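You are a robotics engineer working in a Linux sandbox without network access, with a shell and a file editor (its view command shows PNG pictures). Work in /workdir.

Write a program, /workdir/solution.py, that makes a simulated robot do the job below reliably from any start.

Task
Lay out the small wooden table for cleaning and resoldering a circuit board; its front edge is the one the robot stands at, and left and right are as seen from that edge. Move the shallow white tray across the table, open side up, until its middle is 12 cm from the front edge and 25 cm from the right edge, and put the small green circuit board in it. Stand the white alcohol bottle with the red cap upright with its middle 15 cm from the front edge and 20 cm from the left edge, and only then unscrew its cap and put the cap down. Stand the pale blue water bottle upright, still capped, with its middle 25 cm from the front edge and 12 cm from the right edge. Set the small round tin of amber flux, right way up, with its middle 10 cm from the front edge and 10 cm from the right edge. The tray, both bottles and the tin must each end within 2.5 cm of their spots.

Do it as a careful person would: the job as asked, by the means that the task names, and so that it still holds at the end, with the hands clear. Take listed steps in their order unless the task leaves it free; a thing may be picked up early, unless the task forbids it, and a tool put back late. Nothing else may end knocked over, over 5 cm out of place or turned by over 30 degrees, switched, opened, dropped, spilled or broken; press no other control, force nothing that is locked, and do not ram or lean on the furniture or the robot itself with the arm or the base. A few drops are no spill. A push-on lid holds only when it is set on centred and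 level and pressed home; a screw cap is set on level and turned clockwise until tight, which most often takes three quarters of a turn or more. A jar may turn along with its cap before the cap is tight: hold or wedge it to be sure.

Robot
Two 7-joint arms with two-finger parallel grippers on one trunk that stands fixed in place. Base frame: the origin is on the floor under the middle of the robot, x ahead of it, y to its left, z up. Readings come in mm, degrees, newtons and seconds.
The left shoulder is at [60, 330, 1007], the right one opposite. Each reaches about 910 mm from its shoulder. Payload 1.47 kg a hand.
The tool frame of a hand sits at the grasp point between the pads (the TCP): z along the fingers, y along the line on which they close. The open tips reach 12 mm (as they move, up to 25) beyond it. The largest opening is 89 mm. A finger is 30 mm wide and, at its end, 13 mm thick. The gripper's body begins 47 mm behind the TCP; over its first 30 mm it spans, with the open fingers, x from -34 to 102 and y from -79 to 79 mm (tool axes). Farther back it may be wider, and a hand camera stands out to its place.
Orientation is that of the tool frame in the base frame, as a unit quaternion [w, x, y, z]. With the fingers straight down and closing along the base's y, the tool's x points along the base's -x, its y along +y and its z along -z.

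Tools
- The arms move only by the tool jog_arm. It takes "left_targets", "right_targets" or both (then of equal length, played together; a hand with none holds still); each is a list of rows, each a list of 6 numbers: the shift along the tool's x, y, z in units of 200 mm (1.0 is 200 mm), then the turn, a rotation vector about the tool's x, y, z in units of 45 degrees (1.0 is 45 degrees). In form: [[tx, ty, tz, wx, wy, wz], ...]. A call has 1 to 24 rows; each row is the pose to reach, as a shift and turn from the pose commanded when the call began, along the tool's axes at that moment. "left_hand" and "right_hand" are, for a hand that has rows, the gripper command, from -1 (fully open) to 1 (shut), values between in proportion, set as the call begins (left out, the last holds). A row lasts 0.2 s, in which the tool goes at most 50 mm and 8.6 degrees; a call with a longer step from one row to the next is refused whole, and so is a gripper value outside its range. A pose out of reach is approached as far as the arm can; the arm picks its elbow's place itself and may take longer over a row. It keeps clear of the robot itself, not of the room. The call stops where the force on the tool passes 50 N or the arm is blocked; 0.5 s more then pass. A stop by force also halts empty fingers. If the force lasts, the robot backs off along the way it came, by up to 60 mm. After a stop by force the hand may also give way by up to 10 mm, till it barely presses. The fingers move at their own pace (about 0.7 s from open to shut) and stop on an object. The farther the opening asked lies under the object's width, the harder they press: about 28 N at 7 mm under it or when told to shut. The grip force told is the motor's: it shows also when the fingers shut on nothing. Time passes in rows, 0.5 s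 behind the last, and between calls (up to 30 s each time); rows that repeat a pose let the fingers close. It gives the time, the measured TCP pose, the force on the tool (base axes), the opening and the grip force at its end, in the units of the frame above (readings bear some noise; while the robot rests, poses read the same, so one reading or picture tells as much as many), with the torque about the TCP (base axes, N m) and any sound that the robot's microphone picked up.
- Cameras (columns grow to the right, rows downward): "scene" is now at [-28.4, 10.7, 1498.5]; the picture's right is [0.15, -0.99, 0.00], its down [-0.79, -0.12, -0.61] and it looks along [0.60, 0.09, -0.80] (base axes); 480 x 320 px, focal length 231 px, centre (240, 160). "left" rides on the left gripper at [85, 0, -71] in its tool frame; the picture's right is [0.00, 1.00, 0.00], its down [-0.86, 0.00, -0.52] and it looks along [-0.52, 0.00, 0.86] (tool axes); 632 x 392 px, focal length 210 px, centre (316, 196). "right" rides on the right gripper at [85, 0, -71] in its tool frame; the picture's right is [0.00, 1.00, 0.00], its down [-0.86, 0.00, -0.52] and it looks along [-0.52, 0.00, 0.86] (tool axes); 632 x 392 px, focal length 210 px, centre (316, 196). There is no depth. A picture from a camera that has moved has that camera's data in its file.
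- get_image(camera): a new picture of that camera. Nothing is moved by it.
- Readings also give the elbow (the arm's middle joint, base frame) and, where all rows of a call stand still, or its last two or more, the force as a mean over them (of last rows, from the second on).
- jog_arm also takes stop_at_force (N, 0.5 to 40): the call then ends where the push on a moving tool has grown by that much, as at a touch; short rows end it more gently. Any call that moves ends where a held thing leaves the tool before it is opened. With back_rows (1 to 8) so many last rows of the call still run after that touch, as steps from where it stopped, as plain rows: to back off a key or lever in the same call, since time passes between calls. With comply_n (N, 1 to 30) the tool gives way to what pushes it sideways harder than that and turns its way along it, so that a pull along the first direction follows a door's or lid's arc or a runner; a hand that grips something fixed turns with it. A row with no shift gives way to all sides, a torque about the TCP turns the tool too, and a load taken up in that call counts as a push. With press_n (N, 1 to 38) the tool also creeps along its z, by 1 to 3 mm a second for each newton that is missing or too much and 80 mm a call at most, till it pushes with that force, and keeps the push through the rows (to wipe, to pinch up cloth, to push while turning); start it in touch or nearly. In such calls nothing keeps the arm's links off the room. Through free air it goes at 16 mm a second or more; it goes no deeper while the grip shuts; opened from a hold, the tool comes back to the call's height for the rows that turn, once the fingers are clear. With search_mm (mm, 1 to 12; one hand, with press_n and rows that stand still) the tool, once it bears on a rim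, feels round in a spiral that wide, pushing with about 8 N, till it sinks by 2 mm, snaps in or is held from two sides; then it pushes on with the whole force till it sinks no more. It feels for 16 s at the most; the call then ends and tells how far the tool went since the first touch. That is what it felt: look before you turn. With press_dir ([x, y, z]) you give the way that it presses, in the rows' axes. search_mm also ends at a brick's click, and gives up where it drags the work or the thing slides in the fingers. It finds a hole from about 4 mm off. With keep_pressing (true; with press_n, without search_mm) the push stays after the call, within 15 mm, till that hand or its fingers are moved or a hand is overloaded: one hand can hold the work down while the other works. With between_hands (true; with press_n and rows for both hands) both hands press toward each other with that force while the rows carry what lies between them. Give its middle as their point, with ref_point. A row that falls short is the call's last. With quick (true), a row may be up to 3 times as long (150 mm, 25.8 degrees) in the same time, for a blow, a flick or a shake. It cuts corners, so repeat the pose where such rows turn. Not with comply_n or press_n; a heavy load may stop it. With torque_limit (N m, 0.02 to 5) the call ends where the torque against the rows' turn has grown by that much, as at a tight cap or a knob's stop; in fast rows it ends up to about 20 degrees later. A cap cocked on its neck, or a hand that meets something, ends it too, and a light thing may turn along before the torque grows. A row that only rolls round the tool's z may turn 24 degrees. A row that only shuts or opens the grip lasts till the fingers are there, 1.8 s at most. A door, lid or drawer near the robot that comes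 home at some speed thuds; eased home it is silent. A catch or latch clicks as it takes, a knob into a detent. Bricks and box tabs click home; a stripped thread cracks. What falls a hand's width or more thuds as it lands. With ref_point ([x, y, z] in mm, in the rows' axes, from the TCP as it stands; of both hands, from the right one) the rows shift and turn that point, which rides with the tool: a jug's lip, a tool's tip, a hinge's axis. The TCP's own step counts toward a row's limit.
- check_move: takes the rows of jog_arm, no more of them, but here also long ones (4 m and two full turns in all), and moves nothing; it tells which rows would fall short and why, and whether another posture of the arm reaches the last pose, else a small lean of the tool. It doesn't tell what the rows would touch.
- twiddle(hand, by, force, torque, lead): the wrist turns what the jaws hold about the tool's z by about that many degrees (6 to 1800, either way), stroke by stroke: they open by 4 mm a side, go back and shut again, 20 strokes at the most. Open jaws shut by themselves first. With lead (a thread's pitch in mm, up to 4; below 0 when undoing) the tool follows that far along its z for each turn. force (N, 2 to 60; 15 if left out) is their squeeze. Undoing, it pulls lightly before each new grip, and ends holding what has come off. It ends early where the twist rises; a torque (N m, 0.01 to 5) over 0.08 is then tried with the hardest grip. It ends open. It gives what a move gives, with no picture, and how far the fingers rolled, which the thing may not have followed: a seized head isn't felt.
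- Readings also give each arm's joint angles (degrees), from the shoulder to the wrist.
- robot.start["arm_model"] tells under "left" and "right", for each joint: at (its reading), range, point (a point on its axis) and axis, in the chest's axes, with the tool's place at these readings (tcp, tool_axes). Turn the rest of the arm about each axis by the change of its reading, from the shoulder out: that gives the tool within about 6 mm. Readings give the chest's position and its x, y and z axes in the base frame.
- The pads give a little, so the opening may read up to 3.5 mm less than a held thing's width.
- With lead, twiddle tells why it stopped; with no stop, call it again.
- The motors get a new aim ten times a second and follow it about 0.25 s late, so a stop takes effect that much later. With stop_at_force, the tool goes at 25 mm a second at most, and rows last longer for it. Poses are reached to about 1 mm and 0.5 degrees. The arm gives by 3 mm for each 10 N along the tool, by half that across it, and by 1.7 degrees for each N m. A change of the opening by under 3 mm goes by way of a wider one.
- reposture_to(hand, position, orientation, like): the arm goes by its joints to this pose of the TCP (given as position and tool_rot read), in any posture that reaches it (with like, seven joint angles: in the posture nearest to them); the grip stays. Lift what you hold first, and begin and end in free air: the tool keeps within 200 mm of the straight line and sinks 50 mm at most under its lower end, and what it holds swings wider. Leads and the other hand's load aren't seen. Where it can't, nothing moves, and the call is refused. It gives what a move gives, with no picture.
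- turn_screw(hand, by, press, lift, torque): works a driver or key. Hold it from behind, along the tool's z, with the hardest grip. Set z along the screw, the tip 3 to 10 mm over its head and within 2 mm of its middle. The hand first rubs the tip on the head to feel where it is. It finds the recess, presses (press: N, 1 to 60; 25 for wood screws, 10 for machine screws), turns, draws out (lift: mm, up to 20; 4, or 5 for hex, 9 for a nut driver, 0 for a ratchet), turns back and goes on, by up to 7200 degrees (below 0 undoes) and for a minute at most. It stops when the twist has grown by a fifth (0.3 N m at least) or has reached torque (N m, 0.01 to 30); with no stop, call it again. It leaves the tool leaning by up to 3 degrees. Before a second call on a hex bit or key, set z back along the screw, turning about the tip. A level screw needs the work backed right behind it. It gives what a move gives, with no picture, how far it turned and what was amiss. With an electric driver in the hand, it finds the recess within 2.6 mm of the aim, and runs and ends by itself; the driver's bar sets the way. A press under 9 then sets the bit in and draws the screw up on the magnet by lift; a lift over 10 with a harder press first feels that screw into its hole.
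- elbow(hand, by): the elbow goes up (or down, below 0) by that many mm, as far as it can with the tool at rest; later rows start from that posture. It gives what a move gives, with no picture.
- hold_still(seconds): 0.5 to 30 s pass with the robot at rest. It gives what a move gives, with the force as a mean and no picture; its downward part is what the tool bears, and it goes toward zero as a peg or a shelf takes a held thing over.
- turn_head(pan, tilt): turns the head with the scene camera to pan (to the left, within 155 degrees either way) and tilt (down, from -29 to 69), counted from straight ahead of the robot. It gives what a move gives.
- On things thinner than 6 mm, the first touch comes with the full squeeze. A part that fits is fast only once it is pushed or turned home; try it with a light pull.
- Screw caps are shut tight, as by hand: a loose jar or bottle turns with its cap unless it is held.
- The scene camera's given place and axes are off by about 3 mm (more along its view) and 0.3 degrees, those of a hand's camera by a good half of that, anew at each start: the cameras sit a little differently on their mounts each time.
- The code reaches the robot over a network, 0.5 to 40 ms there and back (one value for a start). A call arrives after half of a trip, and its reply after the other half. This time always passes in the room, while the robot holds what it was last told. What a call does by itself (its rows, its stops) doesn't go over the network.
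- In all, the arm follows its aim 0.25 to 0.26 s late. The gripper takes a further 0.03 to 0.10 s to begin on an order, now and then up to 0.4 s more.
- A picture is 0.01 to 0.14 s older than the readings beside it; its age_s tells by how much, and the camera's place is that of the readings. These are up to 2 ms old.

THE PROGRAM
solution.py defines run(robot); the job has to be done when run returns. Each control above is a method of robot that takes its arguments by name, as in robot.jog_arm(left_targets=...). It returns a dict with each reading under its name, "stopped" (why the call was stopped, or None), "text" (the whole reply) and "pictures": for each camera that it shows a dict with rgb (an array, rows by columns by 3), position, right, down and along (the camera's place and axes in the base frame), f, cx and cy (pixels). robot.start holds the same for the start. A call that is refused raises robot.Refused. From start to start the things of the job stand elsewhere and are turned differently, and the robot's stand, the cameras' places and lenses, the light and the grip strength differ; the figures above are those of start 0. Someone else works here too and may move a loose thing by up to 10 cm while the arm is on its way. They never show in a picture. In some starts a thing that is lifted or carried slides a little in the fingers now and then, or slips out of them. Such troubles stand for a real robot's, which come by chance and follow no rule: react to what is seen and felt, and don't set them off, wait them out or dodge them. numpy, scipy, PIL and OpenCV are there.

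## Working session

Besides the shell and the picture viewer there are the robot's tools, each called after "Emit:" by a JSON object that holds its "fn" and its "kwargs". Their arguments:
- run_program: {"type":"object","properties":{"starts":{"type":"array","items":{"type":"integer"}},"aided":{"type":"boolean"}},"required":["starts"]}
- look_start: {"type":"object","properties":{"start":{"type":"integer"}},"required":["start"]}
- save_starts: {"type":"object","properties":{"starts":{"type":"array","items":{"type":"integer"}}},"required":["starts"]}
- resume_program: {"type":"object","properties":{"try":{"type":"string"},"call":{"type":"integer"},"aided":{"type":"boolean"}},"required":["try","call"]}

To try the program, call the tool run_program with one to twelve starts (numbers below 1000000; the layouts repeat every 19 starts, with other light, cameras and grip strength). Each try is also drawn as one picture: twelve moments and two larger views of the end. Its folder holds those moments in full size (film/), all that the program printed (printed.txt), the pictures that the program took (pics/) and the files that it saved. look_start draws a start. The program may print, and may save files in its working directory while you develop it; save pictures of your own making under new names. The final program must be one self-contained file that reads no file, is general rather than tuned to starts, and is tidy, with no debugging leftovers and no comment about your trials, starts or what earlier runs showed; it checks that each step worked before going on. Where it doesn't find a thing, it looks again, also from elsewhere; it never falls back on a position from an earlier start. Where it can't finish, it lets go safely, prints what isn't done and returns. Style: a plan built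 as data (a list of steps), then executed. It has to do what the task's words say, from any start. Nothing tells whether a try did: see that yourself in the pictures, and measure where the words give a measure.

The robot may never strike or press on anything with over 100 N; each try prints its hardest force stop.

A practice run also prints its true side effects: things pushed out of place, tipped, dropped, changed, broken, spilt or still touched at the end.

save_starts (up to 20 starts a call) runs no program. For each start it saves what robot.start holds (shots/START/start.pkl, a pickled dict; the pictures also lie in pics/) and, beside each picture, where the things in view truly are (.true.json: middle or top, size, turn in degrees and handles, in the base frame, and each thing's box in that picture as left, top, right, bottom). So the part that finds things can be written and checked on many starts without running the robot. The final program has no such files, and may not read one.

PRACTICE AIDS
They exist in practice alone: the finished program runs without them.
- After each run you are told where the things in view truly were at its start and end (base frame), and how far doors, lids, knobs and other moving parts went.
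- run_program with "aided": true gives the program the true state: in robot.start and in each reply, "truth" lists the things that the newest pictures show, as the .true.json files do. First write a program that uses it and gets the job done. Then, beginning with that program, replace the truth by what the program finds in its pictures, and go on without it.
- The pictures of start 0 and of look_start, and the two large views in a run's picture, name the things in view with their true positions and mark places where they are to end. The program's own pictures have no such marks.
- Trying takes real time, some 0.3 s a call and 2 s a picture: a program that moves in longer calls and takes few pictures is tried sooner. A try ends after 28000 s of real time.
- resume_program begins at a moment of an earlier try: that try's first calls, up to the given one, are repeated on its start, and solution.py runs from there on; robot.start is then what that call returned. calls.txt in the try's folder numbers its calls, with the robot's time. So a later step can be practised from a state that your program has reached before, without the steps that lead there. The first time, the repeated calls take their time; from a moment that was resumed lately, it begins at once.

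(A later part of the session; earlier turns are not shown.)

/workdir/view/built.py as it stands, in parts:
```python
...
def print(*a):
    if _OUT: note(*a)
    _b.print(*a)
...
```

```bash
cd /workdir && sed -n 420,860p solution.py
```

```text
    def pose(self, place):
        """The hand's pose when it holds the thing at this place."""
        pose = np.array([*place.xy, TOP + place.lift + self.grip.floor, place.yaw + self.turn, self.lean])
        axes, sign = tool_axes(pose), np.sign(self.lean)
        corner = np.array([-14 * sign, 0, tip_reach(self.width)])
        offset = self.shift * heading(pose[3]) - axes @ (corner + self.grip.inset * np.array([sign, 0, -1]))
        return shifted(pose, [offset[0], offset[1], -axes[2] @ corner])


class Scene:
    """What is known of the table and the things on it."""

    def __init__(self, table):
        self.table = table
        self.kinds = dict(KINDS)
        self.places = {}
        self.cells = table.grid(5, inset=15)
        self.is_cluttered = np.zeros(self.cells.shape[:2], bool)
        self.clutter = []

    def blocks(self, *without):
        """Prisms over everything on the table but the things named."""
        return self.clutter + [block for name, place in self.places.items() if name not in without
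                               for block in self.kinds[name].blocks(place)]

    def board_in_tray(self):
        if not {"board", "tray"} <= self.places.keys():
            return False
        board, tray = self.places["board"], self.places["tray"]
        corners = board.xy + turned(np.array(list(product((-30, 30), (-21, 21)))), board.yaw)
        room = np.add((55, 37.5), min(np.hypot(board.doubt, tray.doubt), 8))
        return bool((np.abs(turned(corners - tray.xy, -tray.yaw)) < room).all())

    def note_cap(self, bottle, is_on):
        self.kinds[bottle] = KINDS[bottle] if is_on else OPEN_BOTTLE
        self.places.pop("cap", None)

    def cap_was_seen_down(self):
        return "cap" in self.places and np.isfinite(self.places["cap"].doubt)

    def riders(self, name):
        """The thing and what goes along with it."""
        return (name, "board") if name == "tray" and self.board_in_tray() else (name,)


# ---------------------------------------------------------------- seeing

def ramp(values, start, end):
    return np.clip((values - start) / (end - start), 0, 1).astype(np.float32)


def wood_tones(tones):
    """Of these pixels' tones, those of the wood: the most orange colour that many of them have."""
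    tones = tones[:, (tones[2] > 3.7) & (np.abs(tones[0] - tones[1]) < 0.33)]
    if tones.shape[1] < 300:
        return np.float32([0.3, 0.39, 4.8])
    orange = tones[0] + tones[1]
    level = np.percentile(orange, 96)
    for _ in range(5):
        level = np.median(orange[np.abs(orange - level) < 0.22])
    return np.median(tones[:, np.abs(orange - level) < 0.22], axis=1)


def colour_maps(rgb, where):
    """How much each pixel looks like each colour. The wood among the pixels marked sets the white balance."""
    red, green, blue = cv2.split(np.log(cv2.GaussianBlur(rgb.astype(np.float32), (0, 0), 0.7) + 4))
    tones = np.stack([red - green, green - blue, green])
    warm, yellow, light = tones + (np.float32([0.28, 0.32, 0]) - wood_tones(tones[:, where]))[:, None, None]
    off_wood = ramp(np.hypot(warm - 0.29, (yellow - 0.34) / 1.5), 0.09, 0.23)
    return {"wood": (1 - off_wood) * ramp(light, -0.9, -0.5),
            "not wood": np.maximum(off_wood, ramp(light, 0.25, 0.45)),
            "pale": ramp(warm, 0.22, 0.08) * ramp(yellow, -0.2, -0.1) * ramp(light, -1.5, -1.1),
            "white": ramp(warm + yellow, 0.48, 0.3) * ramp(warm + yellow, -0.22, -0.1) * ramp(light, -0.5, -0.1),
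            "green": ramp(yellow - warm, 0.07, 0.2) * ramp(warm, 0.2, 0.08),
            "amber": ramp(yellow, 0.42, 0.75) * ramp(warm, 0.12, 0.24),
            "red": ramp(warm - yellow, 0.2, 0.55),
            "blue": ramp(yellow, -0.24, -0.52)}


class View:
    """A picture, and how far each of its pixels is known to see."""

    def __init__(self, picture, balls, table=None):
        self.position = np.array(picture["position"], float)
        self.axes = np.array([picture["right"], picture["down"], picture["along"]], float)
        self.focal, self.centre = picture["f"], np.array([picture["cx"], picture["cy"]]) - 0.5
        rows, columns = np.indices(picture["rgb"].shape[:2])
        rays = np.stack([columns - self.centre[0], rows - self.centre[1], np.full(rows.shape, self.focal)], -1)
        self.rays = unit(rays @ self.axes).astype(np.float32)
        self.reach = np.full(rows.shape, 5000, np.float32)
        self.hide(balls)
        where = self.reach == 5000
        if table:
            ranges = (self.position[2] - TOP) / np.maximum(-self.rays[..., 2:], 0.01)
            where &= table.inset(self.position[:2] + ranges * self.rays[..., :2]) > 0
        self.maps = colour_maps(picture["rgb"], where)

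    def hide(self, balls):
        """Takes note that nothing behind these balls shows."""
        for middle, radius in zip(balls[:, :3] - self.position, balls[:, 3]):
            far = np.linalg.norm(middle)
            radius = 1.1 * radius + 0.012 * far
            if far > radius + 15:
                covered = self.rays @ np.float32(middle) > np.sqrt(far ** 2 - radius ** 2)
                self.reach[covered] = np.minimum(self.reach[covered], far - radius)

    def sample(self, colours, points):
        """How much the points look like each colour, and whether they show at all."""
        own = (points - self.position) @ self.axes.T
        pixels = np.where(own[..., 2:] > 20, own[..., :2] / np.maximum(own[..., 2:], 1) * self.focal + self.centre, -9)
        where = pixels.reshape(-1, 2).T[::-1]
        shows = map_coordinates(self.reach, where, order=0).reshape(own.shape[:-1]) > np.linalg.norm(own, axis=-1)
        return np.array([map_coordinates(self.maps[colour], where, order=1).reshape(shows.shape)
                         for colour in colours]), shows

    def doubt(self, points):
        """How far off a place may be that is judged from this picture and its known height."""
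        offsets = points - self.position
        return 1 + 0.005 * (offsets ** 2).sum(-1) / np.maximum(-offsets[..., 2], 6)

    def contrast(self, mark, lift, guesses, depths):
        """For each colour and each guess of (x, y, yaw): the step in colour along the mark's outline, and how
        much of the outline shows."""
        rim, normals = (turned(part, guesses[:, 2:]) for part in outline(mark.half, mark.radius))
        rim = rim + guesses[:, None, :2]
        away = np.clip(2.5 * (unit(rim - self.position[:2]) * normals).sum(-1), -1, 1)
        points = np.dstack([rim, TOP + lift + (mark.high + mark.low + away * (mark.high - mark.low)) / 2])
        rays, normals = points - self.position, np.dstack([normals, away / 2])
        pixel = np.linalg.norm(rays, axis=-1) / self.focal
        outward = unit(normals - unit(rays) * (unit(rays) * normals).sum(-1, keepdims=True))
        steps = np.hypot(np.reshape(depths, (-1, 1, 1)), pixel)[..., None] * outward
        inner, inner_shows = self.sample(mark.colours, points - steps)
        outer, outer_shows = self.sample(mark.colours, points + steps)
        shows = inner_shows & outer_shows
        return ((inner - outer) * shows).mean((1, 3)), shows.mean((0, 2))


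def scores(views, mark, lift, guesses, depths):
    """How well each guess fits the pictures together, the nearer and steeper ones counting for more."""
    total = weight = 0
    for view in views:
        steps, shows = view.contrast(mark, lift, guesses, depths)
        trust = 1 / view.doubt(np.c_[guesses[:, :2], np.full(len(guesses), TOP + lift + mark.high)])
        total, weight = total + trust * steps.max(0), weight + trust * (shows + 0.05)
    return total / weight


def refine(views, mark, lift, guess, sizes):
    """The best fit near a guess, in ever finer steps."""
    spin = np.degrees(1 / max(mark.half)) if any(mark.half) else 0
    moves = np.array(list(product(range(-2, 3), range(-2, 3), range(-2, 3) if spin else [0])))
    for size in sizes:
        guesses = guess + size * moves * (1, 1, spin)
        fits = scores(views, mark, lift, guesses, (size, 2.2 * size))
        guess = guesses[np.argmax(fits - 0.002 * np.linalg.norm(moves, axis=1))]
    return guess


def search(views, mark, lift, spots, yaws, depth):
    """The guess among the spots and turns that fits the mark's own colour best."""
    guesses = np.array([(*xy, yaw) for xy in spots for yaw in yaws])
    return guesses[np.argmax(scores(views, replace(mark, colours=mark.colours[:1]), lift, guesses, (depth,)))]


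def shown_in(views, colour, xy, height):
    """For each picture and point: whether it shows there in this colour, and whether it shows at all."""
    points = np.concatenate([xy, np.broadcast_to(TOP + height, xy.shape[:-1])[..., None]], -1)
    likeness, shows = map(np.array, zip(*(view.sample([colour], points) for view in views)))
    return (likeness[:, 0] > 0.5) & shows, shows


def find_table(views):
    """The table, or None. Its front edge is the long one that is nearer to the robot."""
    spots = np.mgrid[-300:1400:20, -1200:1200:20].reshape(2, -1).T
    wooden, shows = shown_in(views, "wood", spots, 0)
    spots = spots[shows.any(0) & (wooden == shows).all(0)]
    if len(spots) < 100:
        return None
    middles = np.median(spots, axis=0) + np.mgrid[-210:211:30, -210:211:30].reshape(2, -1).T
    guess = refine(views, TABLE_MARK, 0, search(views, TABLE_MARK, 0, middles, range(0, 180, 6), 32), (16, 8, 4, 2, 1))
    if scores(views, TABLE_MARK, 0, guess[None], (8, 16))[0] < 0.5:
        return None
    table = Table(guess[:2], guess[2])
    return table if table.to_own(np.zeros(2))[1] < TABLE_SIZE[1] / 2 else replace(table, yaw=table.yaw - 180)


@dataclass(frozen=True)
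class Sighting:
    """A mark as one picture shows it."""
    guess: np.ndarray
    score: float        # in the colour that fits best
    proof: float        # in the mark's own colour
    doubt: float


def sightings(views, mark, lift, guess):
    """The mark near a guess, from each picture that shows it."""
    found = []
    for view in views:
        if view.contrast(mark, lift, guess[None], (4,))[1][0] > 0.3:
            fit = refine([view], mark, lift, guess, (4, 2, 1, 0.5))
            steps, shows = (part[..., 0] for part in view.contrast(mark, lift, fit[None], (4, 8)))
            steps = steps / max(shows, 0.75)
            if steps.max() > 0.5:
                doubt = view.doubt(np.array([*fit[:2], TOP + lift + mark.high])) / (shows * steps.max() ** 2)
                found.append(Sighting(fit, steps.max(), steps[0], doubt))
    return found


def sightings_among(views, kind, lift, spots):
    """The mark of a thing at whichever of the spots it shows best in its own colour."""
    mark = kind.mark
    spots = spots[shown_in(views, mark.colours[0], spots, lift + mark.high - 10 * kind.is_tall)[0].any(0)]
    for height in (35, 70, 105) if kind.is_tall else ():
        spots = spots[~shown_in(views, "wood", spots, height)[0].any(0)]
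    if not len(spots):
        return []
    guess = search(views, mark, lift, spots, [0] if kind.is_round else range(0, 180, 15), 8)
    found = sightings(views, mark, lift, guess)
    return found if any(sighting.proof > 0.6 and sighting.doubt < 25 for sighting in found) else []


def locate(views, kind, known, spots, least=0.5):
    """Where a thing is, at its known place or else at one of the spots, or None if the pictures don't show."""
    lift = known.lift if known else 0.0
    found = sightings(views, kind.mark, lift, np.array([*known.xy, known.yaw])) if known else []
    best = max((sighting.score for sighting in found), default=0)
    if best < 0.8:
        others = sightings_among(views, kind, lift, spots)
        found = others if any(sighting.score > best + 0.1 for sighting in others) else found
    if not any(sighting.score > least for sighting in found):
        return None
    weights = np.array([sighting.doubt for sighting in found]) ** -2.0
    x, y, yaw = np.average([sighting.guess for sighting in found], axis=0, weights=weights)
    place = Place(np.array([x, y]), yaw, lift, doubt=kind.mark.vagueness / np.sqrt(weights.sum()))
    if known is None:
        return place
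    if known.doubt < place.doubt / 1.5 and distance(known.xy, place.xy) < np.clip(2 * place.doubt, 12, 25):
        return known
    return replace(place, yaw=known.yaw + wrap(yaw - known.yaw, 180))


def observe(views, scene, overview):
    """Brings the scene up to date with the pictures, and tells which things they show."""
    seen, everywhere = set(), scene.table.grid(7).reshape(-1, 2)
    for name in ("water bottle", "alcohol bottle", "tray", "board", "tin", "cap"):
        known, spots = scene.places.get(name), everywhere
        if known and not overview:
            spots = spots[np.linalg.norm(spots - known.xy, axis=1) < 160]
        may_be_capped = scene.kinds[name] is OPEN_BOTTLE and not scene.cap_was_seen_down()
        if may_be_capped and locate(views, KINDS[name], known, spots, least=0.8):
            scene.note_cap(name, is_on=True)
        if name == "cap" and scene.kinds["alcohol bottle"] is not OPEN_BOTTLE:
            seen |= {"cap"} if "alcohol bottle" in seen else set()
        elif place := locate(views, scene.kinds[name], known, spots):
            scene.places[name] = place
            seen.add(name)
            for view in views if scene.kinds[name].is_tall else ():
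                view.hide(scene.kinds[name].balls(place))
    note_clutter(views if overview else [], scene)
    return seen


def note_clutter(views, scene):
    """Puts prisms over whatever else lies on the table."""
    if views:
        wooden, shows = shown_in(views, "wood", scene.cells, 8)
        scene.is_cluttered = np.where(shows.any(0), ~wooden.any(0), scene.is_cluttered)
    points = np.pad(scene.cells, ((0, 0), (0, 0), (0, 2)))[:, :, None] + (0, 0, TOP, 0)
    known = [block for name, place in scene.places.items() for block in scene.kinds[name].blocks(place)]
    scene.is_cluttered &= clearance(points, known) > 12
    mask = cv2.morphologyEx(scene.is_cluttered.astype(np.uint8), cv2.MORPH_OPEN, np.ones((3, 3), np.uint8))
    count, labels = cv2.connectedComponents(cv2.dilate(mask, np.ones((3, 3), np.uint8)))
    boxes = [cv2.minAreaRect(np.float32(scene.cells[labels == label])) for label in range(1, count)]
    scene.clutter = [prism(middle, TOP + 40, np.divide(size, 2), 8, yaw) for middle, size, yaw in boxes]


# ---------------------------------------------------------------- planning the arms' ways

STANDOFF = 60
STROKE = 130
CAP_LIFT = 30
SWIVELS = (0, 50, -50, 100, -100)


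@dataclass(frozen=True)
class Approach:
    """A hold, and the pose and posture over the table from which the hand comes down to it."""
    hold: Hold
    hover: np.ndarray
    posture: np.ndarray


class Roadmap:
    """A grid of places over the table and of azimuths of the hand, with the cheapest way from each to a goal."""
    STEP, TURN, COST_PER_MM = 20, 15, 0.08

    def __init__(self, table, goal, azimuth):
        self.table, self.goal = table, goal
        uv = table.to_own(goal)
        self.lines = [at + self.STEP * np.arange(-((at - 15) // self.STEP), (size - 15 - at) // self.STEP + 1)
                      for at, size in zip(uv, TABLE_SIZE)]
        self.places = table.to_base(np.stack(np.meshgrid(*self.lines, indexing="ij"), -1))
        self.azimuths = azimuth + np.arange(0, 360, self.TURN)
        self.nodes = np.arange(self.places[..., 0].size * len(self.azimuths)).reshape(*self.places.shape[:2], -1)
        self.costs = self.next = None

    def around(self, xy, azimuth):
        """The nodes next to a place and an azimuth, and how far each is from them."""
        gaps = [np.abs(line - at) for line, at in zip(self.lines, self.table.to_own(xy))]
        gaps.append(np.abs(wrap(self.azimuths - azimuth)))
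        near = [np.argsort(gap)[:2] for gap in gaps]
        spans = np.meshgrid(*(gap[some] for gap, some in zip(gaps, near)), indexing="ij")
        return self.nodes[np.ix_(*near)].ravel(), np.linalg.norm(spans, axis=0).ravel()

    def solve(self, tolls, prices):
        """Works the ways out from the extra cost per mm at each node and that of ending at each azimuth."""
        tolls, sink = tolls.ravel(), self.nodes.size
        ends = self.nodes.reshape(-1, len(self.azimuths))[self.around(self.goal, 0)[0][0] // len(self.azimuths)]
        edges = [(np.full_like(ends, sink), ends, 1 + prices / self.COST_PER_MM)]
        padded = np.pad(self.nodes, ((1, 1), (1, 1), (0, 0)), constant_values=-1)
        for move in product((-1, 0, 1), repeat=3):
            there = np.roll(padded, move, (0, 1, 2))[1:-1, 1:-1].ravel()
            here = np.flatnonzero(there >= 0)
            length = np.linalg.norm(np.multiply(move, (self.STEP, self.STEP, self.TURN))) + 0.1
            edges.append((here, there[here], length * (1 + tolls[here] + tolls[there[here]])))
        here, there, cost = map(np.concatenate, zip(*edges))
        usable = np.isfinite(cost)
        graph = csr_matrix((cost[usable], (here[usable], there[usable])), shape=(sink + 1, sink + 1))
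        self.costs, self.next = dijkstra(graph, indices=sink, return_predecessors=True)

    def entry(self, xy, azimuth):
        nodes, gaps = self.around(xy, azimuth)
        costs = self.costs[nodes] + 2 * gaps
        return nodes[costs.argmin()], costs.min()

    def cost(self, xy, azimuth):
        """What the way from here costs over a free straight one."""
        return (self.entry(xy, azimuth)[1] - distance(xy, self.goal)) * self.COST_PER_MM

    def way(self, xy, azimuth):
        """Rows of (x, y, azimuth) along the smoothed way from here to the goal, or None."""
        node, cost = self.entry(xy, azimuth)
        if np.isinf(cost):
            return None
        rows = [(*xy, azimuth)]
        while node != self.nodes.size:
            i, j, k = np.unravel_index(node, self.nodes.shape)
            rows.append((*self.places[i, j], rows[-1][2] + wrap(self.azimuths[k] - rows[-1][2])))
            node = self.next[node]
        rows = np.pad(rows, ((4, 4), (0, 0)), "reflect", reflect_type="odd")
        return gaussian_filter1d(rows, 1.0, axis=0)[4:-4]


class Planner:
    """Finds holds and ways that keep hands, arms and loads off everything else."""

    def __init__(self, arms, scene):
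        self.arms, self.scene = arms, scene
        self.failed = []

    def room(self, side, path, opening, blocks, other):
        """For each posture, how much room is to spare; `other` are the balls of the other arm."""
        table, far_shoulder = self.scene.table, prism(self.arms[OTHER[side]].shoulder, 1120, radius=160)
        balls = np.array([self.arms[side].balls(joints, opening) for joints in path])
        return np.minimum.reduce([clearance(balls, [*blocks, *table.walls(), far_shoulder]),
                                  clearance(balls[:, FINGER_BALLS:], [table.block(TOP + 4)]),
                                  clearance(balls[:, :-2], ROBOT_TRUNK),
                                  gap_between(balls, other) - 10])

    def jog(self, side, joints, corners, opening, blocks, other):
        """The posture after a jog through the corners, or None if it can't be done freely."""
        path = self.arms[side].follow(joints, subdivide(corners))
        if path is not None and self.room(side, path, opening, blocks, other).min() > 0:
            return path[-1]
        return None

    def climb(self, side, joints, pose, opening, blocks, other):
        """The corners of a way back from a thing and up over the bottles, and the posture there."""
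        back = backed_off(pose, STANDOFF)
        balls = hand_at(back, opening)
        rise = max(CEILING + 22 - (balls[:, 2] - balls[:, 3]).min(), 0)
        inward = heading(bearing(self.arms[side].shoulder - back[:3]))
        for slant in (0, 50, 100, -50):
            hover = shifted(back, rise * UP + slant * inward)
            posture = self.jog(side, joints, [pose, back, hover], opening, blocks, other)
            if posture is not None:
                return [back, hover], posture
        return None

    def approaches(self, hold, place, blocks, other, swivels=SWIVELS):
        """The ways down to a hold, with the elbow in one place after another."""
        pose = hold.pose(place)
        for swivel in swivels:
            joints = self.arms[hold.side].posture(pose, swivel)
            way = joints is not None and self.climb(hold.side, joints, pose, hold.opening, blocks, other)
            if way:
                yield Approach(hold, way[0][-1], way[1])

    def reach(self, hold, place, joints, pose, blocks, other):
        """The posture at a hold when the hand comes from this pose, or None."""
        target = hold.pose(place)
        corners = [facing(pose, target[3]), backed_off(target, STANDOFF), target]
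        return self.jog(hold.side, joints, corners, hold.opening, blocks, other)

    def holds(self, grip, place, blocks, sides=SIDES):
        """The holds for which the hand has room at a place, each with its cost, the cheapest first."""
        found = []
        for side, lean, shift in product(sides, grip.leans, grip.shifts):
            for turn, width, cost in grip.spans:
                hold = Hold(side, grip, turn, width, lean, shift)
                if self.failed.count(hold) < 2 and (grip.floor or self.tips_on_table(hold, place)):
                    off = abs(lean - grip.leans[0])
                    cost += 0.6 * (off + abs(shift)) + 10 * (lean < 0) + 20 * (off > 60)
                    found.append((hold, cost + 25 * self.failed.count(hold)))
        costs = self.awkwardness([(hold, place) for hold, _ in found], blocks)
        return sorted(((hold, cost + more) for (hold, cost), more in zip(found, costs) if np.isfinite(more)),
                      key=lambda pair: pair[1])

    def tips_on_table(self, hold, place):
        across = heading(place.yaw + hold.turn + 90)[:2] * (hold.opening / 2 + 2)
        return self.scene.table.inset(np.array([place.xy + across, place.xy - across])).min() > 0

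    def awkwardness(self, cases, blocks):
        """A cost for each (hold, place): infinite where the open hand has no room or the arm no reach."""
        costs = np.full(len(cases), np.inf)
        poses = np.array([hold.pose(place) for hold, place in cases])
        for side, opening in {(hold.side, hold.opening) for hold, _ in cases}:
            some = np.flatnonzero([(hold.side, hold.opening) == (side, opening) for hold, _ in cases])
            spare = clearance(hand_at(poses[some], opening), blocks + self.scene.table.walls())
            costs[some] = np.where(spare > 0, self.arms[side].strain(poses[some]) + 1.5 * np.clip(14 - spare, 0, None),
                                   np.inf)
        return costs

    def roadmap(self, name, hold, goal, without):
        """The cheapest ways from all over the table to the goal, for a thing in this hold."""
        scene, kind = self.scene, self.scene.kinds[name]
        blocks, beside_goal = scene.blocks(*without), scene.blocks(*without, *goal.inside)
        wanted = goal.yaw + 90 - hold.turn if goal.inside else scene.places[name].yaw
        roads = Roadmap(scene.table, goal.xy, wanted + hold.turn)
```

```bash
cd /workdir && sed -n 860,1250p solution.py
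```

```text
        roads = Roadmap(scene.table, goal.xy, wanted + hold.turn)
        ends = [replace(goal, yaw=azimuth - hold.turn) for azimuth in roads.azimuths]
        offsets = np.array([hold.pose(Place(np.zeros(2), end.yaw, hold.grip.lift)) for end in ends])
        soles = np.array([kind.underside(Place(np.zeros(2), end.yaw)) for end in ends])
        poses = np.pad(roads.places, ((0, 0), (0, 0), (0, 3)))[:, :, None] + offsets
        shadows = np.pad(roads.places, ((0, 0), (0, 0), (0, 2)))[:, :, None, None] + soles
        spare = np.minimum(clearance(hand_at(poses, hold.width)[..., FINGER_BALLS - 6:, :], blocks),
                           clearance(shadows + (0, 0, hold.grip.lift, 0), blocks))
        hazard = np.clip(12 - clearance(shadows, beside_goal), 0, 20)
        hazard += np.clip(kind.reach + 10 - scene.table.inset(roads.places), 0, None)[..., None]
        tolls = (0.05 * hazard * (4 if kind.is_tall else 1) + 0.05 * np.clip(15 - spare, 0, None)
                 + 0.01 * self.arms[hold.side].strain(poses))
        tolls[spare < 0] = np.inf
        askew = np.abs(wrap(roads.azimuths - roads.azimuths[0], 180))
        prices = self.awkwardness([(hold, end) for end in ends], beside_goal)
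        prices += np.where(askew > 1, np.inf if goal.inside else 0 if kind.is_round else askew, 0)
        prices[clearance(soles + (*goal.xy, 0, 0), beside_goal) < 0] = np.inf
        roads.solve(tolls, prices)
        return roads

    def carry(self, name, hold, roads, goal, joints, without, other):
        """The poses of a way along the roadmap that the whole arm can go, or None."""
        start = self.scene.places[name]
        blocks, beside_goal = self.scene.blocks(*without), self.scene.blocks(*without, *goal.inside)
        way = roads.way(start.xy, start.yaw + hold.turn)
        if way is None:
            return None
        poses = [hold.pose(Place(np.array([x, y]), azimuth - hold.turn, hold.grip.lift)) for x, y, azimuth in way]
        end = raised(poses[-1], goal.lift - hold.grip.lift)
        over = self.jog(hold.side, joints, [hold.pose(start), *poses], hold.width, blocks, other)
        down = None if over is None else self.jog(hold.side, over, [poses[-1], end], hold.width, beside_goal, other)
        if down is not None and self.climb(hold.side, down, end, hold.opening, beside_goal, other):
            return poses
        return None

    def transfer(self, name, goal, idle, ignoring=(), tries=30):
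        """The best approach for taking a thing to a goal, or None; `idle` are the balls of the resting arms."""
        kind, start = self.scene.kinds[name], self.scene.places[name]
        without = self.scene.riders(name) + ignoring
        blocks, maps, best, least = self.scene.blocks(*without), {}, None, np.inf
        for hold, cost in self.holds(kind.grip, start, blocks):
            if cost + 12 > least or not tries:
                break
            family = replace(hold, turn=0)
            if family not in maps:
                maps[family] = self.roadmap(name, hold, goal, without)
            cost += maps[family].cost(start.xy, start.yaw + hold.turn)
            if cost + 5 >= least:
                continue
            tries, other = tries - 1, idle[OTHER[hold.side]]
            for way in islice(self.approaches(hold, start, blocks, other), 3):
                joints = self.reach(hold, start, way.posture, way.hover, blocks, other)
                if joints is not None and self.carry(name, hold, maps[family], goal, joints, without, other):
                    best, least = way, cost
                    break
        return best

    def steadyings(self, place, blocks, idle, sides):
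        """Approaches to a bottle's body with the balls of the arm there, those with the wrist well bent first."""
        holds, others = [hold for hold, _ in self.holds(BY_THE_BODY, place, blocks, sides)[:40]], []
        for swivel, hold in product(SWIVELS, holds):
            other = idle[OTHER[hold.side]]
            for way in self.approaches(hold, place, blocks, other, [swivel]):
                joints = self.reach(hold, place, way.posture, way.hover, blocks, other)
                if joints is not None and way.posture[5] > 30:
                    yield way, self.arms[hold.side].balls(joints, hold.width)
                elif joints is not None:
                    others.append((way, self.arms[hold.side].balls(joints, hold.width)))
        yield from others

    def unscrewing(self, name, idle, spots, ignoring=()):
        """The approaches of the hand that steadies a bottle and of the one that takes its cap to a spot, or None."""
        place, blocks = self.scene.places[name], self.scene.blocks(name, *ignoring)
        turns = {side: sorted((hold for hold, _ in self.holds(ON_THE_CAP, place, blocks, [side])),
                              key=lambda hold: abs(self.arms[side].twist(hold.pose(place)) + STROKE / 2))
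                 for side in SIDES}
        stroke = np.outer(np.arange(-20, STROKE + 30, 20), (0, 0, 0, 1, 0))
        for first, other in self.steadyings(place, blocks, idle, [side for side in SIDES if turns[OTHER[side]]]):
            for hold in turns[OTHER[first.hold.side]][:4]:
                on, off = hold.pose(place), shifted(hold.pose(place), [0, 0, CAP_LIFT + 5, STROKE])
                if gap_between(hand_at(on + stroke, hold.opening), other).min() < 10:
                    continue
                for second in islice(self.approaches(hold, place, blocks, other), 2):
                    joints = self.jog(hold.side, second.posture, [second.hover, on, off], hold.opening, blocks, other)
                    if joints is not None and self.cap_way(hold.side, joints, off, spots, other, ignoring):
                        return first, second
        return None

    def cap_way(self, side, joints, pose, spots, other, ignoring=()):
        """One of the spots for the cap just lifted off its bottle and the corners of the way there, or None."""
        blocks, inward = self.scene.blocks("cap", *ignoring), -np.sign(self.arms[side].twist(pose))
        cases = [(Hold(side, CAP_IN_HAND, pose[3] + turn * inward, CAP_WIDTH, 0, 0), spot)
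                 for spot, turn in product(spots, (0, 45, 90, -45, 135))]
        for (hold, spot), cost in zip(cases, self.awkwardness(cases, blocks)):
            end = hold.pose(spot)
            if np.isfinite(cost) and gap_between(hand_at(end, hold.opening), other) > 10:
                corners = [pose, raised(end, pose[2] - end[2]), raised(end, hold.grip.lift), end]
                down = self.jog(side, joints, corners, hold.width, blocks, other)
                if down is not None and self.climb(side, down, end, hold.opening, blocks, other):
                    return spot, corners[1:3]
        return None

    def free_spots(self, name, near, keep_clear):
        """Spots with room for a thing and a hand, those near a place first and none close to another."""
        scene, reach = self.scene, self.scene.kinds[name].reach
        spots = scene.table.grid(20, reach + 45).reshape(-1, 2)
        balls = np.pad(spots, ((0, 0), (0, 2)))[:, None] + (0, 0, TOP, reach)
        room = clearance(balls, scene.blocks(*scene.riders(name)) + keep_clear)
        costs = np.linalg.norm(spots - near, axis=1) + 5 * np.clip(65 - room, 0, None)
        chosen = []
        for spot in spots[room > 20][np.argsort(costs[room > 20])]:
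            if all(distance(spot, other.xy) > 55 for other in chosen):
                chosen.append(Place(spot))
        return chosen

    def route(self, side, start, end, opening, other):
        """Postures through which the arm gets from one to another above the bottles, or None."""
        arm, ceiling = self.arms[side], [self.scene.table.block(CEILING)]
        least = min(self.room(side, [start, end], opening, ceiling, other).min() - 2, 0)

        def lack(vias):
            stops = [start, *vias, end]
            path = np.vstack([np.linspace(a, b, int(np.abs(b - a).max() / 5) + 2) for a, b in zip(stops, stops[1:])])
            sags = [TOP + 150 - arm.forward(joints)[0][2] for joints in path[::3]]
            return np.linalg.norm(np.clip([*(least - self.room(side, path, opening, ceiling, other)), *sags], 0, None))

        chance = np.random.default_rng(0)
        for count, rounds in ((0, 0), (1, 120), (2, 250)):
            straight = vias = np.linspace(start, end, count + 2)[1:-1]
            lacking = lack(vias)
            for _ in range(rounds if lacking else 0):
                others = vias + 0.15 * (straight - vias) + chance.normal(0, 7, vias.shape)
                others = np.clip(others, arm.range[:, 0] + 12, arm.range[:, 1] - 12)
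                if (less := lack(others)) < lacking:
                    vias, lacking = others, less
                if not lacking:
                    break
            if not lacking:
                return [*vias, end]
        return None

    def rest_pose(self, side):
        """Beside the table, out of the other arm's way, with the camera on the table."""
        shoulder, outward = self.arms[side].shoulder, 1 if side == "left" else -1
        toward = bearing(self.scene.table.middle - shoulder[:2])
        return np.array([*(shoulder + 330 * heading(toward + 55 * outward))[:2], TOP + 400, toward + 10 * outward, 35])

    def lookout(self, side, swing=0):
        """High over the table, with the camera looking down on all of it."""
        shoulder = self.arms[side].shoulder
        toward = bearing(self.scene.table.middle - shoulder[:2]) + swing
        radius = np.clip(distance(self.scene.table.middle, shoulder) - 70, 400, 600)
        return np.array([*(shoulder + radius * heading(toward))[:2], TOP + 380, toward, 35])


# ---------------------------------------------------------------- driving the robot

class Setback(Exception):
    """Something went otherwise than planned; the table has to be looked at anew."""


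def quaternion(axes):
    x, y, z, w = Rotation.from_matrix(axes).as_quat()
    return [float(w), float(x), float(y), float(z)]


class Body:
    """The robot's controls and its newest readings."""

    def __init__(self, robot):
        self.robot, self.now = robot, robot.start
        self.arms = {side: Arm(robot.start, side) for side in SIDES}

    def call(self, control, **arguments):
        try:
            self.now = getattr(self.robot, control)(**arguments)
        except self.robot.Refused as refusal:
            raise Setback(f"{control} was refused: {refusal}") from refusal
        return self.now

    def picture(self, camera):
        return self.robot.get_image(camera=camera)["pictures"][camera]

    def frame(self, side):
        w, x, y, z = self.now[f"{side}_tool_rot"]
        return np.array(self.now[f"{side}_position"], float), Rotation.from_quat([x, y, z, w]).as_matrix()

    def pose(self, side):
        position, axes = self.frame(side)
        azimuth = bearing(axes[:, 1]) + 90
        return np.array([*position, azimuth, np.degrees(np.arctan2(axes[:, 2] @ heading(azimuth), -axes[2, 2]))])

    def joints(self, side):
        return np.array(self.now[f"{side}_joint angles"], float)

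    def opening(self, side):
        return float(np.clip(self.now[f"{side}_gripper_width"], 0, FULL_OPENING))

    def balls(self, side):
        links = self.arms[side].balls(self.joints(side), self.opening(side))
        hand = placed(hand_balls(self.opening(side)), *self.frame(side))
        return np.vstack([hand, links[len(hand):]])

    def screens(self):
        """Balls over all parts of the robot that may get in a camera's way."""
        palm = np.array([(22, y, -56, 10) for y in range(-48, 49, 8)], float)
        parts = []
        for side, arm in self.arms.items():
            balls = self.balls(side)
            parts += [balls, placed(palm, *self.frame(side)), np.linspace(balls[-1], [*arm.shoulder, 80], 4)]
        return np.vstack(parts)

    def is_gripping(self, side):
        return self.now[f"{side}_grasp_force"] > 1.2

    def is_holding(self, side, width):
        return self.is_gripping(side) and abs(self.opening(side) - width) < 4.5

    def jog(self, side, corners, step, **options):
        """Goes along the corners; tells why it was stopped, if it was."""
        poses = subdivide([facing(self.pose(side), corners[0][3]), *corners], step, 7)
        for first in range(0, len(poses), 24):
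            position, axes = self.frame(side)
            some = poses[first:first + 24]
            turns = Rotation.from_matrix(axes.T @ tool_axes(some)).as_rotvec(degrees=True)
            rows = np.hstack([(some[:, :3] - position) @ axes / 200, turns / 45])
            stopped = self.call("jog_arm", **{f"{side}_targets": rows.tolist()}, **options)["stopped"]
            if stopped:
                return stopped
            if np.linalg.norm(self.frame(side)[0] - some[-1, :3]) > 20:
                raise Setback(f"the {side} arm fell short")
        return None

    def move(self, side, corners, step=35, precision=8.0):
        """Goes along the corners through free air, and makes up for what it ends off the last one."""
        for way in (corners, corners[-1:]):
            stopped = self.jog(side, way, step)
            if stopped:
                raise Setback(f"the {side} arm was {stopped}")
            if np.linalg.norm(self.frame(side)[0] - corners[-1][:3]) < precision:
                break

    def feel(self, side, pose, force=3):
        """Goes slowly to a pose; tells whether something stopped it on the way."""
        return bool(self.jog(side, [pose], 20, stop_at_force=force))

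    def grip(self, side, opening, rows=1, **options):
        command = float(np.clip(1 - 2 * opening / FULL_OPENING, -1, 1))
        self.call("jog_arm", **{f"{side}_targets": [[0.0] * 6] * rows, f"{side}_hand": command}, **options)

    def scrape(self, side, opening):
        """Closes the fingers while their tips slide on the table."""
        press = {"press_n": 4, "press_dir": (-UP @ self.frame(side)[1]).tolist()}
        self.call("jog_arm", **{f"{side}_targets": [[0.0] * 6] * 3}, **press)
        self.grip(side, opening, rows=5, **press)

    def swing(self, side, posture, pose=None, splits=2):
        """Goes by the joints to a posture, in halves if the whole way is refused; tells whether it got into it."""
        position, axes = self.arms[side].forward(posture)[:2] if pose is None else (pose[:3], tool_axes(pose))
        try:
            stopped = self.call("reposture_to", hand=side, position=position.tolist(), orientation=quaternion(axes),
                                like=posture.tolist())["stopped"]
        except Setback:
            if not splits:
                raise
            self.swing(side, (self.joints(side) + posture) / 2, None, splits - 1)
            return self.swing(side, posture, pose, splits - 1)
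        if stopped:
            raise Setback(f"the {side} arm was {stopped}")
        return np.abs(self.joints(side) - posture).max() < 25


# ---------------------------------------------------------------- doing the work

CAMERAS = ("scene", "left", "right")
TOLERANCE = 12
TOLERANCE_WHEN_OPEN = 18  # an open bottle is moved only if it has to be


def aloft(pose):
    return raised(pose, max(CEILING + 60 - pose[2], 0))


class Worker:
    """The skills that the steps of the plan are made of."""

    def __init__(self, robot, goals):
        self.body = Body(robot)
        self.goals = goals
        self.seen = set()
        views = self.first_views()
        self.settle_on(views)
        self.visit(self.sides()[0], self.planner.lookout(self.sides()[0]))
        closer = self.views(*CAMERAS)
        self.settle_on(views + closer)
        observe(views, self.scene, overview=True)
        self.seen = observe(closer, self.scene, overview=True)

    def spot(self, name):
        return self.scene.table.to_base(self.goals[name])

    def sides(self):
        """The arm that is nearer to the work first."""
        return sorted(SIDES, key=lambda side: distance(self.body.arms[side].shoulder, self.spot("tray")))

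    # ---- looking

    def first_views(self):
        """Pictures that show the table; the head looks round if those of the start don't."""
        body = self.body
        views = [View(picture, body.screens()) for picture in body.robot.start["pictures"].values()]
        for pan in (0, -45, 45, -90, 90):
            if find_table(views):
                break
            body.call("turn_head", pan=pan, tilt=50)
            views = [View(body.picture("scene"), body.screens())]
        return views

    def settle_on(self, views):
        table = find_table(views)
        if table is None:
            raise Setback("the table is not to be seen")
        self.scene = Scene(table)
        self.planner = Planner(self.body.arms, self.scene)

    def views(self, *cameras):
        return [View(self.body.picture(camera), self.body.screens(), self.scene.table) for camera in cameras]

    def look(self, *cameras, overview=False):
        """Tells which things these cameras show now."""
        shown = observe(self.views(*cameras), self.scene, overview)
        self.seen |= shown
        return shown

    def survey(self, names):
        """Looks over the table from one lookout after another; tells whether the things named were seen."""
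        for side, swing in product(self.sides(), (0, 18, -18)):
            try:
                self.visit(side, self.planner.lookout(side, swing))
            except Setback as setback:
                print(f"looking round: {setback}")
            self.look(*CAMERAS, overview=True)
            if self.knows(names):
                return True
        return False

    def knows(self, names):
        """Whether the things named were seen since they were last disturbed, and all others at some time."""
        return names <= self.seen and KINDS.keys() - {"cap"} <= self.scene.places.keys()

    def sight(self, name, *cameras):
        """Looks, and makes sure that a thing is still as it was where the hand is headed."""
        before, kind = self.scene.places[name], self.scene.kinds[name]
        is_shown = name in self.look(*cameras) and self.scene.kinds[name] is kind
        after = self.scene.places[name]
        if not is_shown or distance(before.xy, after.xy) > 15 or abs(before.yaw - after.yaw) > 20:
            raise Setback(f"the {name} is not where it was")

    # ---- getting about

    def withdraw(self, side):
        """Takes the hand back from whatever it is at and up over the bottles, or else straight up."""
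        body = self.body
        pose, hand = body.pose(side), placed(hand_balls(body.opening(side)), *body.frame(side))
        if (hand[:, 2] - hand[:, 3]).min() > CEILING + 5:
            return
        blocks = [block for block in self.scene.blocks() if clearance(hand, [block]) > 2]
        way = self.planner.climb(side, body.joints(side), pose, body.opening(side), blocks, body.balls(OTHER[side]))
        back = backed_off(pose, STANDOFF)
        try:
            body.move(side, way[0] if way else [back, aloft(back)], step=30)
        except Setback:
            body.move(side, [aloft(body.pose(side))], step=30)

    def travel(self, side, posture, pose):
        body = self.body
        if posture is None:
            raise Setback(f"the {side} arm can't reach there")
        if np.abs(body.joints(side) - posture).max() < 4:
            return
        self.withdraw(side)
        for _ in range(3):
            stops = self.planner.route(side, body.joints(side), posture, body.opening(side), body.balls(OTHER[side]))
            if stops is None:
                break
            if all(body.swing(side, via) for via in stops[:-1]):
                body.swing(side, posture, pose)
                return
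        raise Setback(f"there is no free way for the {side} arm")

    def is_resting(self, side):
```

```bash
cd /workdir && sed -n 1250,1620p solution.py
```

```text
    def is_resting(self, side):
        return np.linalg.norm((self.body.pose(side) - self.planner.rest_pose(side))[:3]) < 15

    def rest(self, side):
        if not self.is_resting(side):
            pose = self.planner.rest_pose(side)
            self.travel(side, self.body.arms[side].posture(pose), pose)

    def visit(self, side, pose):
        self.rest(OTHER[side])
        self.travel(side, self.body.arms[side].posture(pose), pose)

    def resting(self):
        """The balls of each arm at its rest."""
        return {side: arm.balls(arm.posture(self.planner.rest_pose(side)), FULL_OPENING)
                for side, arm in self.body.arms.items()}

    # ---- taking and letting go

    def come_near(self, name, way):
        """Brings the open hand close to a thing, looking as it goes; gives the posture it will hold it in."""
        body, hold, side = self.body, way.hold, way.hold.side
        self.travel(side, way.posture, way.hover)
        body.grip(side, hold.opening)
        self.aim(name, hold, OTHER[side], "scene", side)
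        body.move(side, [backed_off(hold.pose(self.scene.places[name]), STANDOFF)])
        return self.aim(name, hold, "scene", side)

    def aim(self, name, hold, *cameras):
        """Looks at a thing, and gives the posture in which the hand will get to it from where it is."""
        body, scene, side = self.body, self.scene, hold.side
        self.sight(name, *cameras)
        joints = self.planner.reach(hold, scene.places[name], body.joints(side), body.pose(side),
                                    scene.blocks(*scene.riders(name)), body.balls(OTHER[side]))
        if joints is None:
            self.planner.failed.append(hold)
            raise Setback(f"there is no room to take the {name}")
        return joints

    def close_in(self, name, hold):
        """Brings the open fingers round a thing, after a last look and gently over the last stretch."""
        body, side, gap = self.body, hold.side, 45 if hold.grip is BY_THE_BODY else 22
        body.move(side, [backed_off(hold.pose(self.scene.places[name]), gap)], step=20)
        self.aim(name, hold, "scene", side)
        target = hold.pose(self.scene.places[name])
        if distance(body.pose(side), backed_off(target, gap)) > 2.5:
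            body.move(side, [backed_off(target, gap)], step=20, precision=2.5)
        touched = body.feel(side, backed_off(target, -8 if hold.grip.floor == 0 else 0))
        if touched and body.pose(side)[2] - target[2] > 3 or np.linalg.norm((body.pose(side) - target)[:2]) > 6:
            self.planner.failed.append(hold)
            raise Setback(f"the fingers met something on their way to the {name}")

    def take(self, name, hold):
        self.close_in(name, hold)
        close = self.body.scrape if hold.grip.floor == 0 else self.body.grip
        close(hold.side, hold.width - hold.grip.squeeze)
        if not self.body.is_holding(hold.side, hold.width):
            self.planner.failed.append(hold)
            raise Setback(f"the fingers did not get the {name}")

    def bear(self, name, hold, corners, step):
        """Carries a thing along the corners, and makes sure that it is still held."""
        self.body.move(hold.side, corners, step, precision=3)
        if not self.body.is_holding(hold.side, hold.width):
            raise Setback(f"the {name} slipped out of the fingers")

    def let_go(self, hold):
        """Sets down whatever is held, opens the fingers and takes the hand away."""
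        body, side = self.body, hold.side
        pose, standing = body.pose(side), hold.pose(Place(np.zeros(2)))[2]
        if body.is_gripping(side) and pose[2] > standing + 4:
            body.feel(side, raised(pose, standing - 5 - pose[2]))
        opening = min(hold.opening, hold.width + 20)
        if body.opening(side) < opening - 3:
            body.grip(side, opening)
        self.withdraw(side)

    # ---- whole actions

    def transfer(self, name, way, goal):
        """Picks a thing up, carries it low over the table and sets it down at the goal."""
        body, scene, hold, side = self.body, self.scene, way.hold, way.hold.side
        self.rest(OTHER[side])
        try:
            joints = self.come_near(name, way)
            if distance(scene.places[name].xy, goal.xy) < TOLERANCE:
                return
            riders = scene.riders(name)
            roads = self.planner.roadmap(name, hold, goal, riders)
            poses = self.planner.carry(name, hold, roads, goal, joints, riders, body.balls(OTHER[side]))
            if poses is None:
                self.planner.failed.append(hold)
                raise Setback(f"there is no free way for the {name}")
            self.take(name, hold)
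            self.carry(name, hold, poses, goal)
        finally:
            scene.places.update({thing: replace(place, lift=0.0) for thing, place in scene.places.items()})
            self.let_go(hold)
        self.seen -= set(riders)
        self.look("scene", side)

    def carry(self, name, hold, poses, goal):
        """Takes the thing held along the poses to its goal, and back again if it can't be put there after all."""
        scene, kind = self.scene, self.scene.kinds[name]
        step = 16 if kind.is_tall else 24
        way = [poses[0], *resample(poses, step - 1, 6.5)]
        self.bear(name, hold, way[:1], step=10)
        self.bear(name, hold, way[1:], step)
        start = {rider: scene.places[rider] for rider in scene.riders(name)}
        turn = 0.0 if kind.is_round else poses[-1][3] - poses[0][3]
        for rider, place in start.items():
            offset = turned(place.xy - start[name].xy, turn)
            scene.places[rider] = Place(goal.xy + offset, place.yaw + turn, hold.grip.lift)
        if not self.line_up(name, hold, goal):
            self.bear(name, hold, way[-2::-1], step)
            scene.places.update(start)
            raise Setback(f"the place for the {name} is not as it was")

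    def line_up(self, name, hold, goal):
        """Sees how the thing sits in the fingers and brings it right over its goal; tells whether that is free."""
        scene = self.scene
        self.look("scene", hold.side)
        held, turn = scene.places[name], 0.0
        blocks = scene.blocks(*scene.riders(name), *goal.inside)
        if goal.inside:
            goal = scene.places[goal.inside[0]]
            turn = wrap(goal.yaw - held.yaw, 90)
        end = Place(goal.xy, held.yaw + turn, doubt=held.doubt + 1)
        if distance(held.xy, end.xy) > 30 or clearance(scene.kinds[name].underside(end), blocks) < -10:
            return False
        if distance(held.xy, end.xy) > 2.5 or abs(turn) > 3:
            self.bear(name, hold, [shifted(self.body.pose(hold.side), [*(end.xy - held.xy), 0, turn])], step=10)
        scene.places[name] = end
        return True

    def unscrew(self, name, steadying, turning):
        """One hand steadies the bottle while the other takes its cap off and puts that down."""
        hold = turning.hold
        self.rest(hold.side)
        try:
            self.come_near(name, steadying)
            self.take(name, steadying.hold)
            try:
                self.come_near(name, turning)
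                self.close_in(name, hold)
                self.scene.note_cap(name, is_on=False)
                self.twist_off(hold)
                hold = replace(hold, grip=CAP_IN_HAND)
                self.put_cap_down(name, hold, steadying.hold)
            finally:
                self.let_go(hold)
                self.rest(hold.side)
        finally:
            self.let_go(steadying.hold)
        self.seen -= {name, "cap"}
        self.look(*CAMERAS)

    def twist_off(self, hold):
        """Turns the cap by as much as the wrist can at ease, again and again, until it lifts off."""
        body, side = self.body, hold.side
        start = body.pose(side)
        for squeeze in (30, 30, 30, 40, 50, *[60] * 7):
            firmly = {"torque": 2} if squeeze > 40 else {}
            body.call("twiddle", hand=side, by=-STROKE, force=squeeze, lead=-3, **firmly)
            if body.is_holding(side, hold.width):
                if not body.feel(side, raised(body.pose(side), CAP_LIFT), force=6):
                    return
                body.grip(side, hold.opening)
            body.move(side, [raised(start, body.pose(side)[2] - start[2])])
        raise Setback("the cap did not come off")

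    def put_cap_down(self, name, hold, steadying):
        """Takes the cap to a spare spot; the steadying hand makes way first if it has to."""
        body, side, spots = self.body, hold.side, self.spare_spots("cap", self.scene.places[name].xy)
        for makes_way in (False, True):
            if makes_way:
                self.let_go(steadying)
                self.rest(steadying.side)
            if way := self.planner.cap_way(side, body.joints(side), body.pose(side), spots, body.balls(OTHER[side])):
                self.scene.places["cap"] = way[0]
                self.bear("cap", hold, way[1], step=30)
                return
        self.planner.failed.append(steadying)
        raise Setback("there is no room for the cap")

    def spare_spots(self, name, near, *keep_clear):
        """Free spots for a thing that leave every other thing's goal free, and the places given."""
        goals = [prism(self.spot(other), 3000, radius=KINDS[other].reach) for other in self.goals if other != name]
        return self.planner.free_spots(name, near, goals + [prism(xy, 3000, radius=70) for xy in keep_clear])

    def set_aside(self, name, *keep_clear):
        """Moves a thing to a spare spot; tells whether there was a way to."""
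        idle = self.resting()
        for spot in self.spare_spots(name, self.scene.places[name].xy, *keep_clear)[:8]:
            way = self.planner.transfer(name, spot, idle, tries=8)
            if way:
                self.transfer(name, way, spot)
                return True
        return False

    def make_room(self, name, goal, is_possible):
        """Moves aside a thing without which the work on the one named is possible."""
        places, ends = self.scene.places, (self.scene.places[name].xy, goal)
        others = [other for other in places
                  if other not in self.scene.riders(name) and self.scene.kinds[other] is not OPEN_BOTTLE]
        others.sort(key=lambda other: min(distance(places[other].xy, end) for end in ends))
        return any(is_possible(self.scene.riders(other)) and self.set_aside(other, *ends) for other in others)

    def bring(self, name, goal):
        """Takes a thing to its goal or, where that can't be done at once, a step toward it."""
        idle = self.resting()
        way = self.planner.transfer(name, goal, idle)
        if way:
            self.transfer(name, way, goal)
        elif not (self.make_room(name, goal.xy, lambda gone: self.planner.transfer(name, goal, idle, gone, tries=10))
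                  or self.set_aside(name, self.scene.places[name].xy)):
            raise Setback(f"there is no way to move the {name}")

    def uncap(self, name):
        idle, where = self.resting(), self.scene.places[name].xy
        spots = self.spare_spots("cap", where)
        ways = self.planner.unscrewing(name, idle, spots)
        if ways:
            self.unscrew(name, *ways)
        elif not self.make_room(name, where, lambda gone: self.planner.unscrewing(name, idle, spots, gone)):
            raise Setback(f"there is no way to hold the {name}")

    def stand_back(self):
        """Looks at everything anew, takes both hands away, and looks once more."""
        self.seen = set()
        self.survey(KINDS.keys())
        for side in SIDES:
            self.rest(side)
        self.look(*CAMERAS)


# ---------------------------------------------------------------- the plan

@dataclass(frozen=True)
class SetOut:
    """A thing is to stand with its middle so far from the table's left and front edges."""
    name: str
    from_left: float
    from_front: float

    @property
    def things(self):
        return {self.name}

    def __str__(self):
        return f"set the {self.name} on its spot"

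    def is_done(self, worker):
        tolerance = TOLERANCE_WHEN_OPEN if worker.scene.kinds[self.name] is OPEN_BOTTLE else TOLERANCE
        return distance(worker.scene.places[self.name].xy, worker.spot(self.name)) < tolerance

    def attempt(self, worker):
        worker.bring(self.name, Place(worker.spot(self.name)))


@dataclass(frozen=True)
class PutInTray:
    name: str

    @property
    def things(self):
        return {self.name, "tray"}

    def __str__(self):
        return f"put the {self.name} in the tray"

    def is_done(self, worker):
        return worker.scene.board_in_tray()

    def attempt(self, worker):
        worker.bring(self.name, replace(worker.scene.places["tray"], lift=TRAY_FLOOR, inside=("tray",)))


@dataclass(frozen=True)
class Uncap:
    name: str

    @property
    def things(self):
        return {self.name, "cap"}

    def __str__(self):
        return f"unscrew the cap of the {self.name} and put it down"

    def is_done(self, worker):
        return worker.scene.kinds[self.name] is OPEN_BOTTLE

    def attempt(self, worker):
        worker.uncap(self.name)


@dataclass(frozen=True)
class StandBack:
    things = frozenset()

    def __str__(self):
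        return "take the hands clear"

    def is_done(self, worker):
        return all(worker.is_resting(side) for side in SIDES)

    def attempt(self, worker):
        worker.stand_back()


PLAN = [
    SetOut("tray", from_left=TABLE_SIZE[0] - 250, from_front=120),
    PutInTray("board"),
    SetOut("alcohol bottle", from_left=200, from_front=150),
    Uncap("alcohol bottle"),
    SetOut("water bottle", from_left=TABLE_SIZE[0] - 120, from_front=250),
    SetOut("tin", from_left=TABLE_SIZE[0] - 100, from_front=100),
    StandBack(),
]
ATTEMPTS = 10


def undone(worker):
    """The steps that are not seen to be done."""
    return [step for step in PLAN if not (step.things <= worker.seen and step.is_done(worker))]


def next_step(worker, attempts):
    """The first step to be done, passing over those that were given up and those that build on them."""
    stuck = set()
    for step in undone(worker):
        if attempts[step] < ATTEMPTS and not stuck & step.things:
            return step
        stuck |= step.things
    return None


def execute(worker):
    attempts = Counter()
    while step := next_step(worker, attempts):
        if step.things and not worker.knows(step.things):
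            if not worker.survey(step.things):
                print(f"{step}: not everything is to be seen")
                attempts[step] += ATTEMPTS // 2
            continue
        attempts[step] += 1
        try:
            step.attempt(worker)
        except Setback as setback:
            print(f"{step}: {setback}")
            worker.seen = set()


def run(robot):
    goals = {step.name: (step.from_left, step.from_front) for step in PLAN if isinstance(step, SetOut)}
    try:
        worker = Worker(robot, goals)
    except Setback as setback:
        print(f"nothing is done: {setback}")
        return
    execute(worker)
    for step in undone(worker):
        print(f"not done: {step}")
    if not undone(worker):
        print("the table is laid out")
```

```bash
cd /workdir && cp solution.py dev/solution_clean_v1.py && (python3 -m pyflakes solution.py 2>&1 | head; python3 - <<'E'
import ast,re
src=open('solution.py').read()
tree=ast.parse(src)
names=[]
for n in ast.walk(tree):
    if isinstance(n,(ast.FunctionDef,ast.ClassDef)): names.append(n.name)
    if isinstance(n,ast.ImportFrom): names+= [a.asname or a.name for a in n.names]
for n in tree.body:
    if isinstance(n,ast.Assign):
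        for t in n.targets:
            if isinstance(t,ast.Name): names.append(t.id)
print([n for n in set(names) if len(re.findall(r'\b'+n+r'\b',src))<2])
print(re.findall(r'(?i)truth|open\(|debug|trace|pickle',src))
E
)
```

```text
python3.13: No module named pyflakes
[]
[]
```

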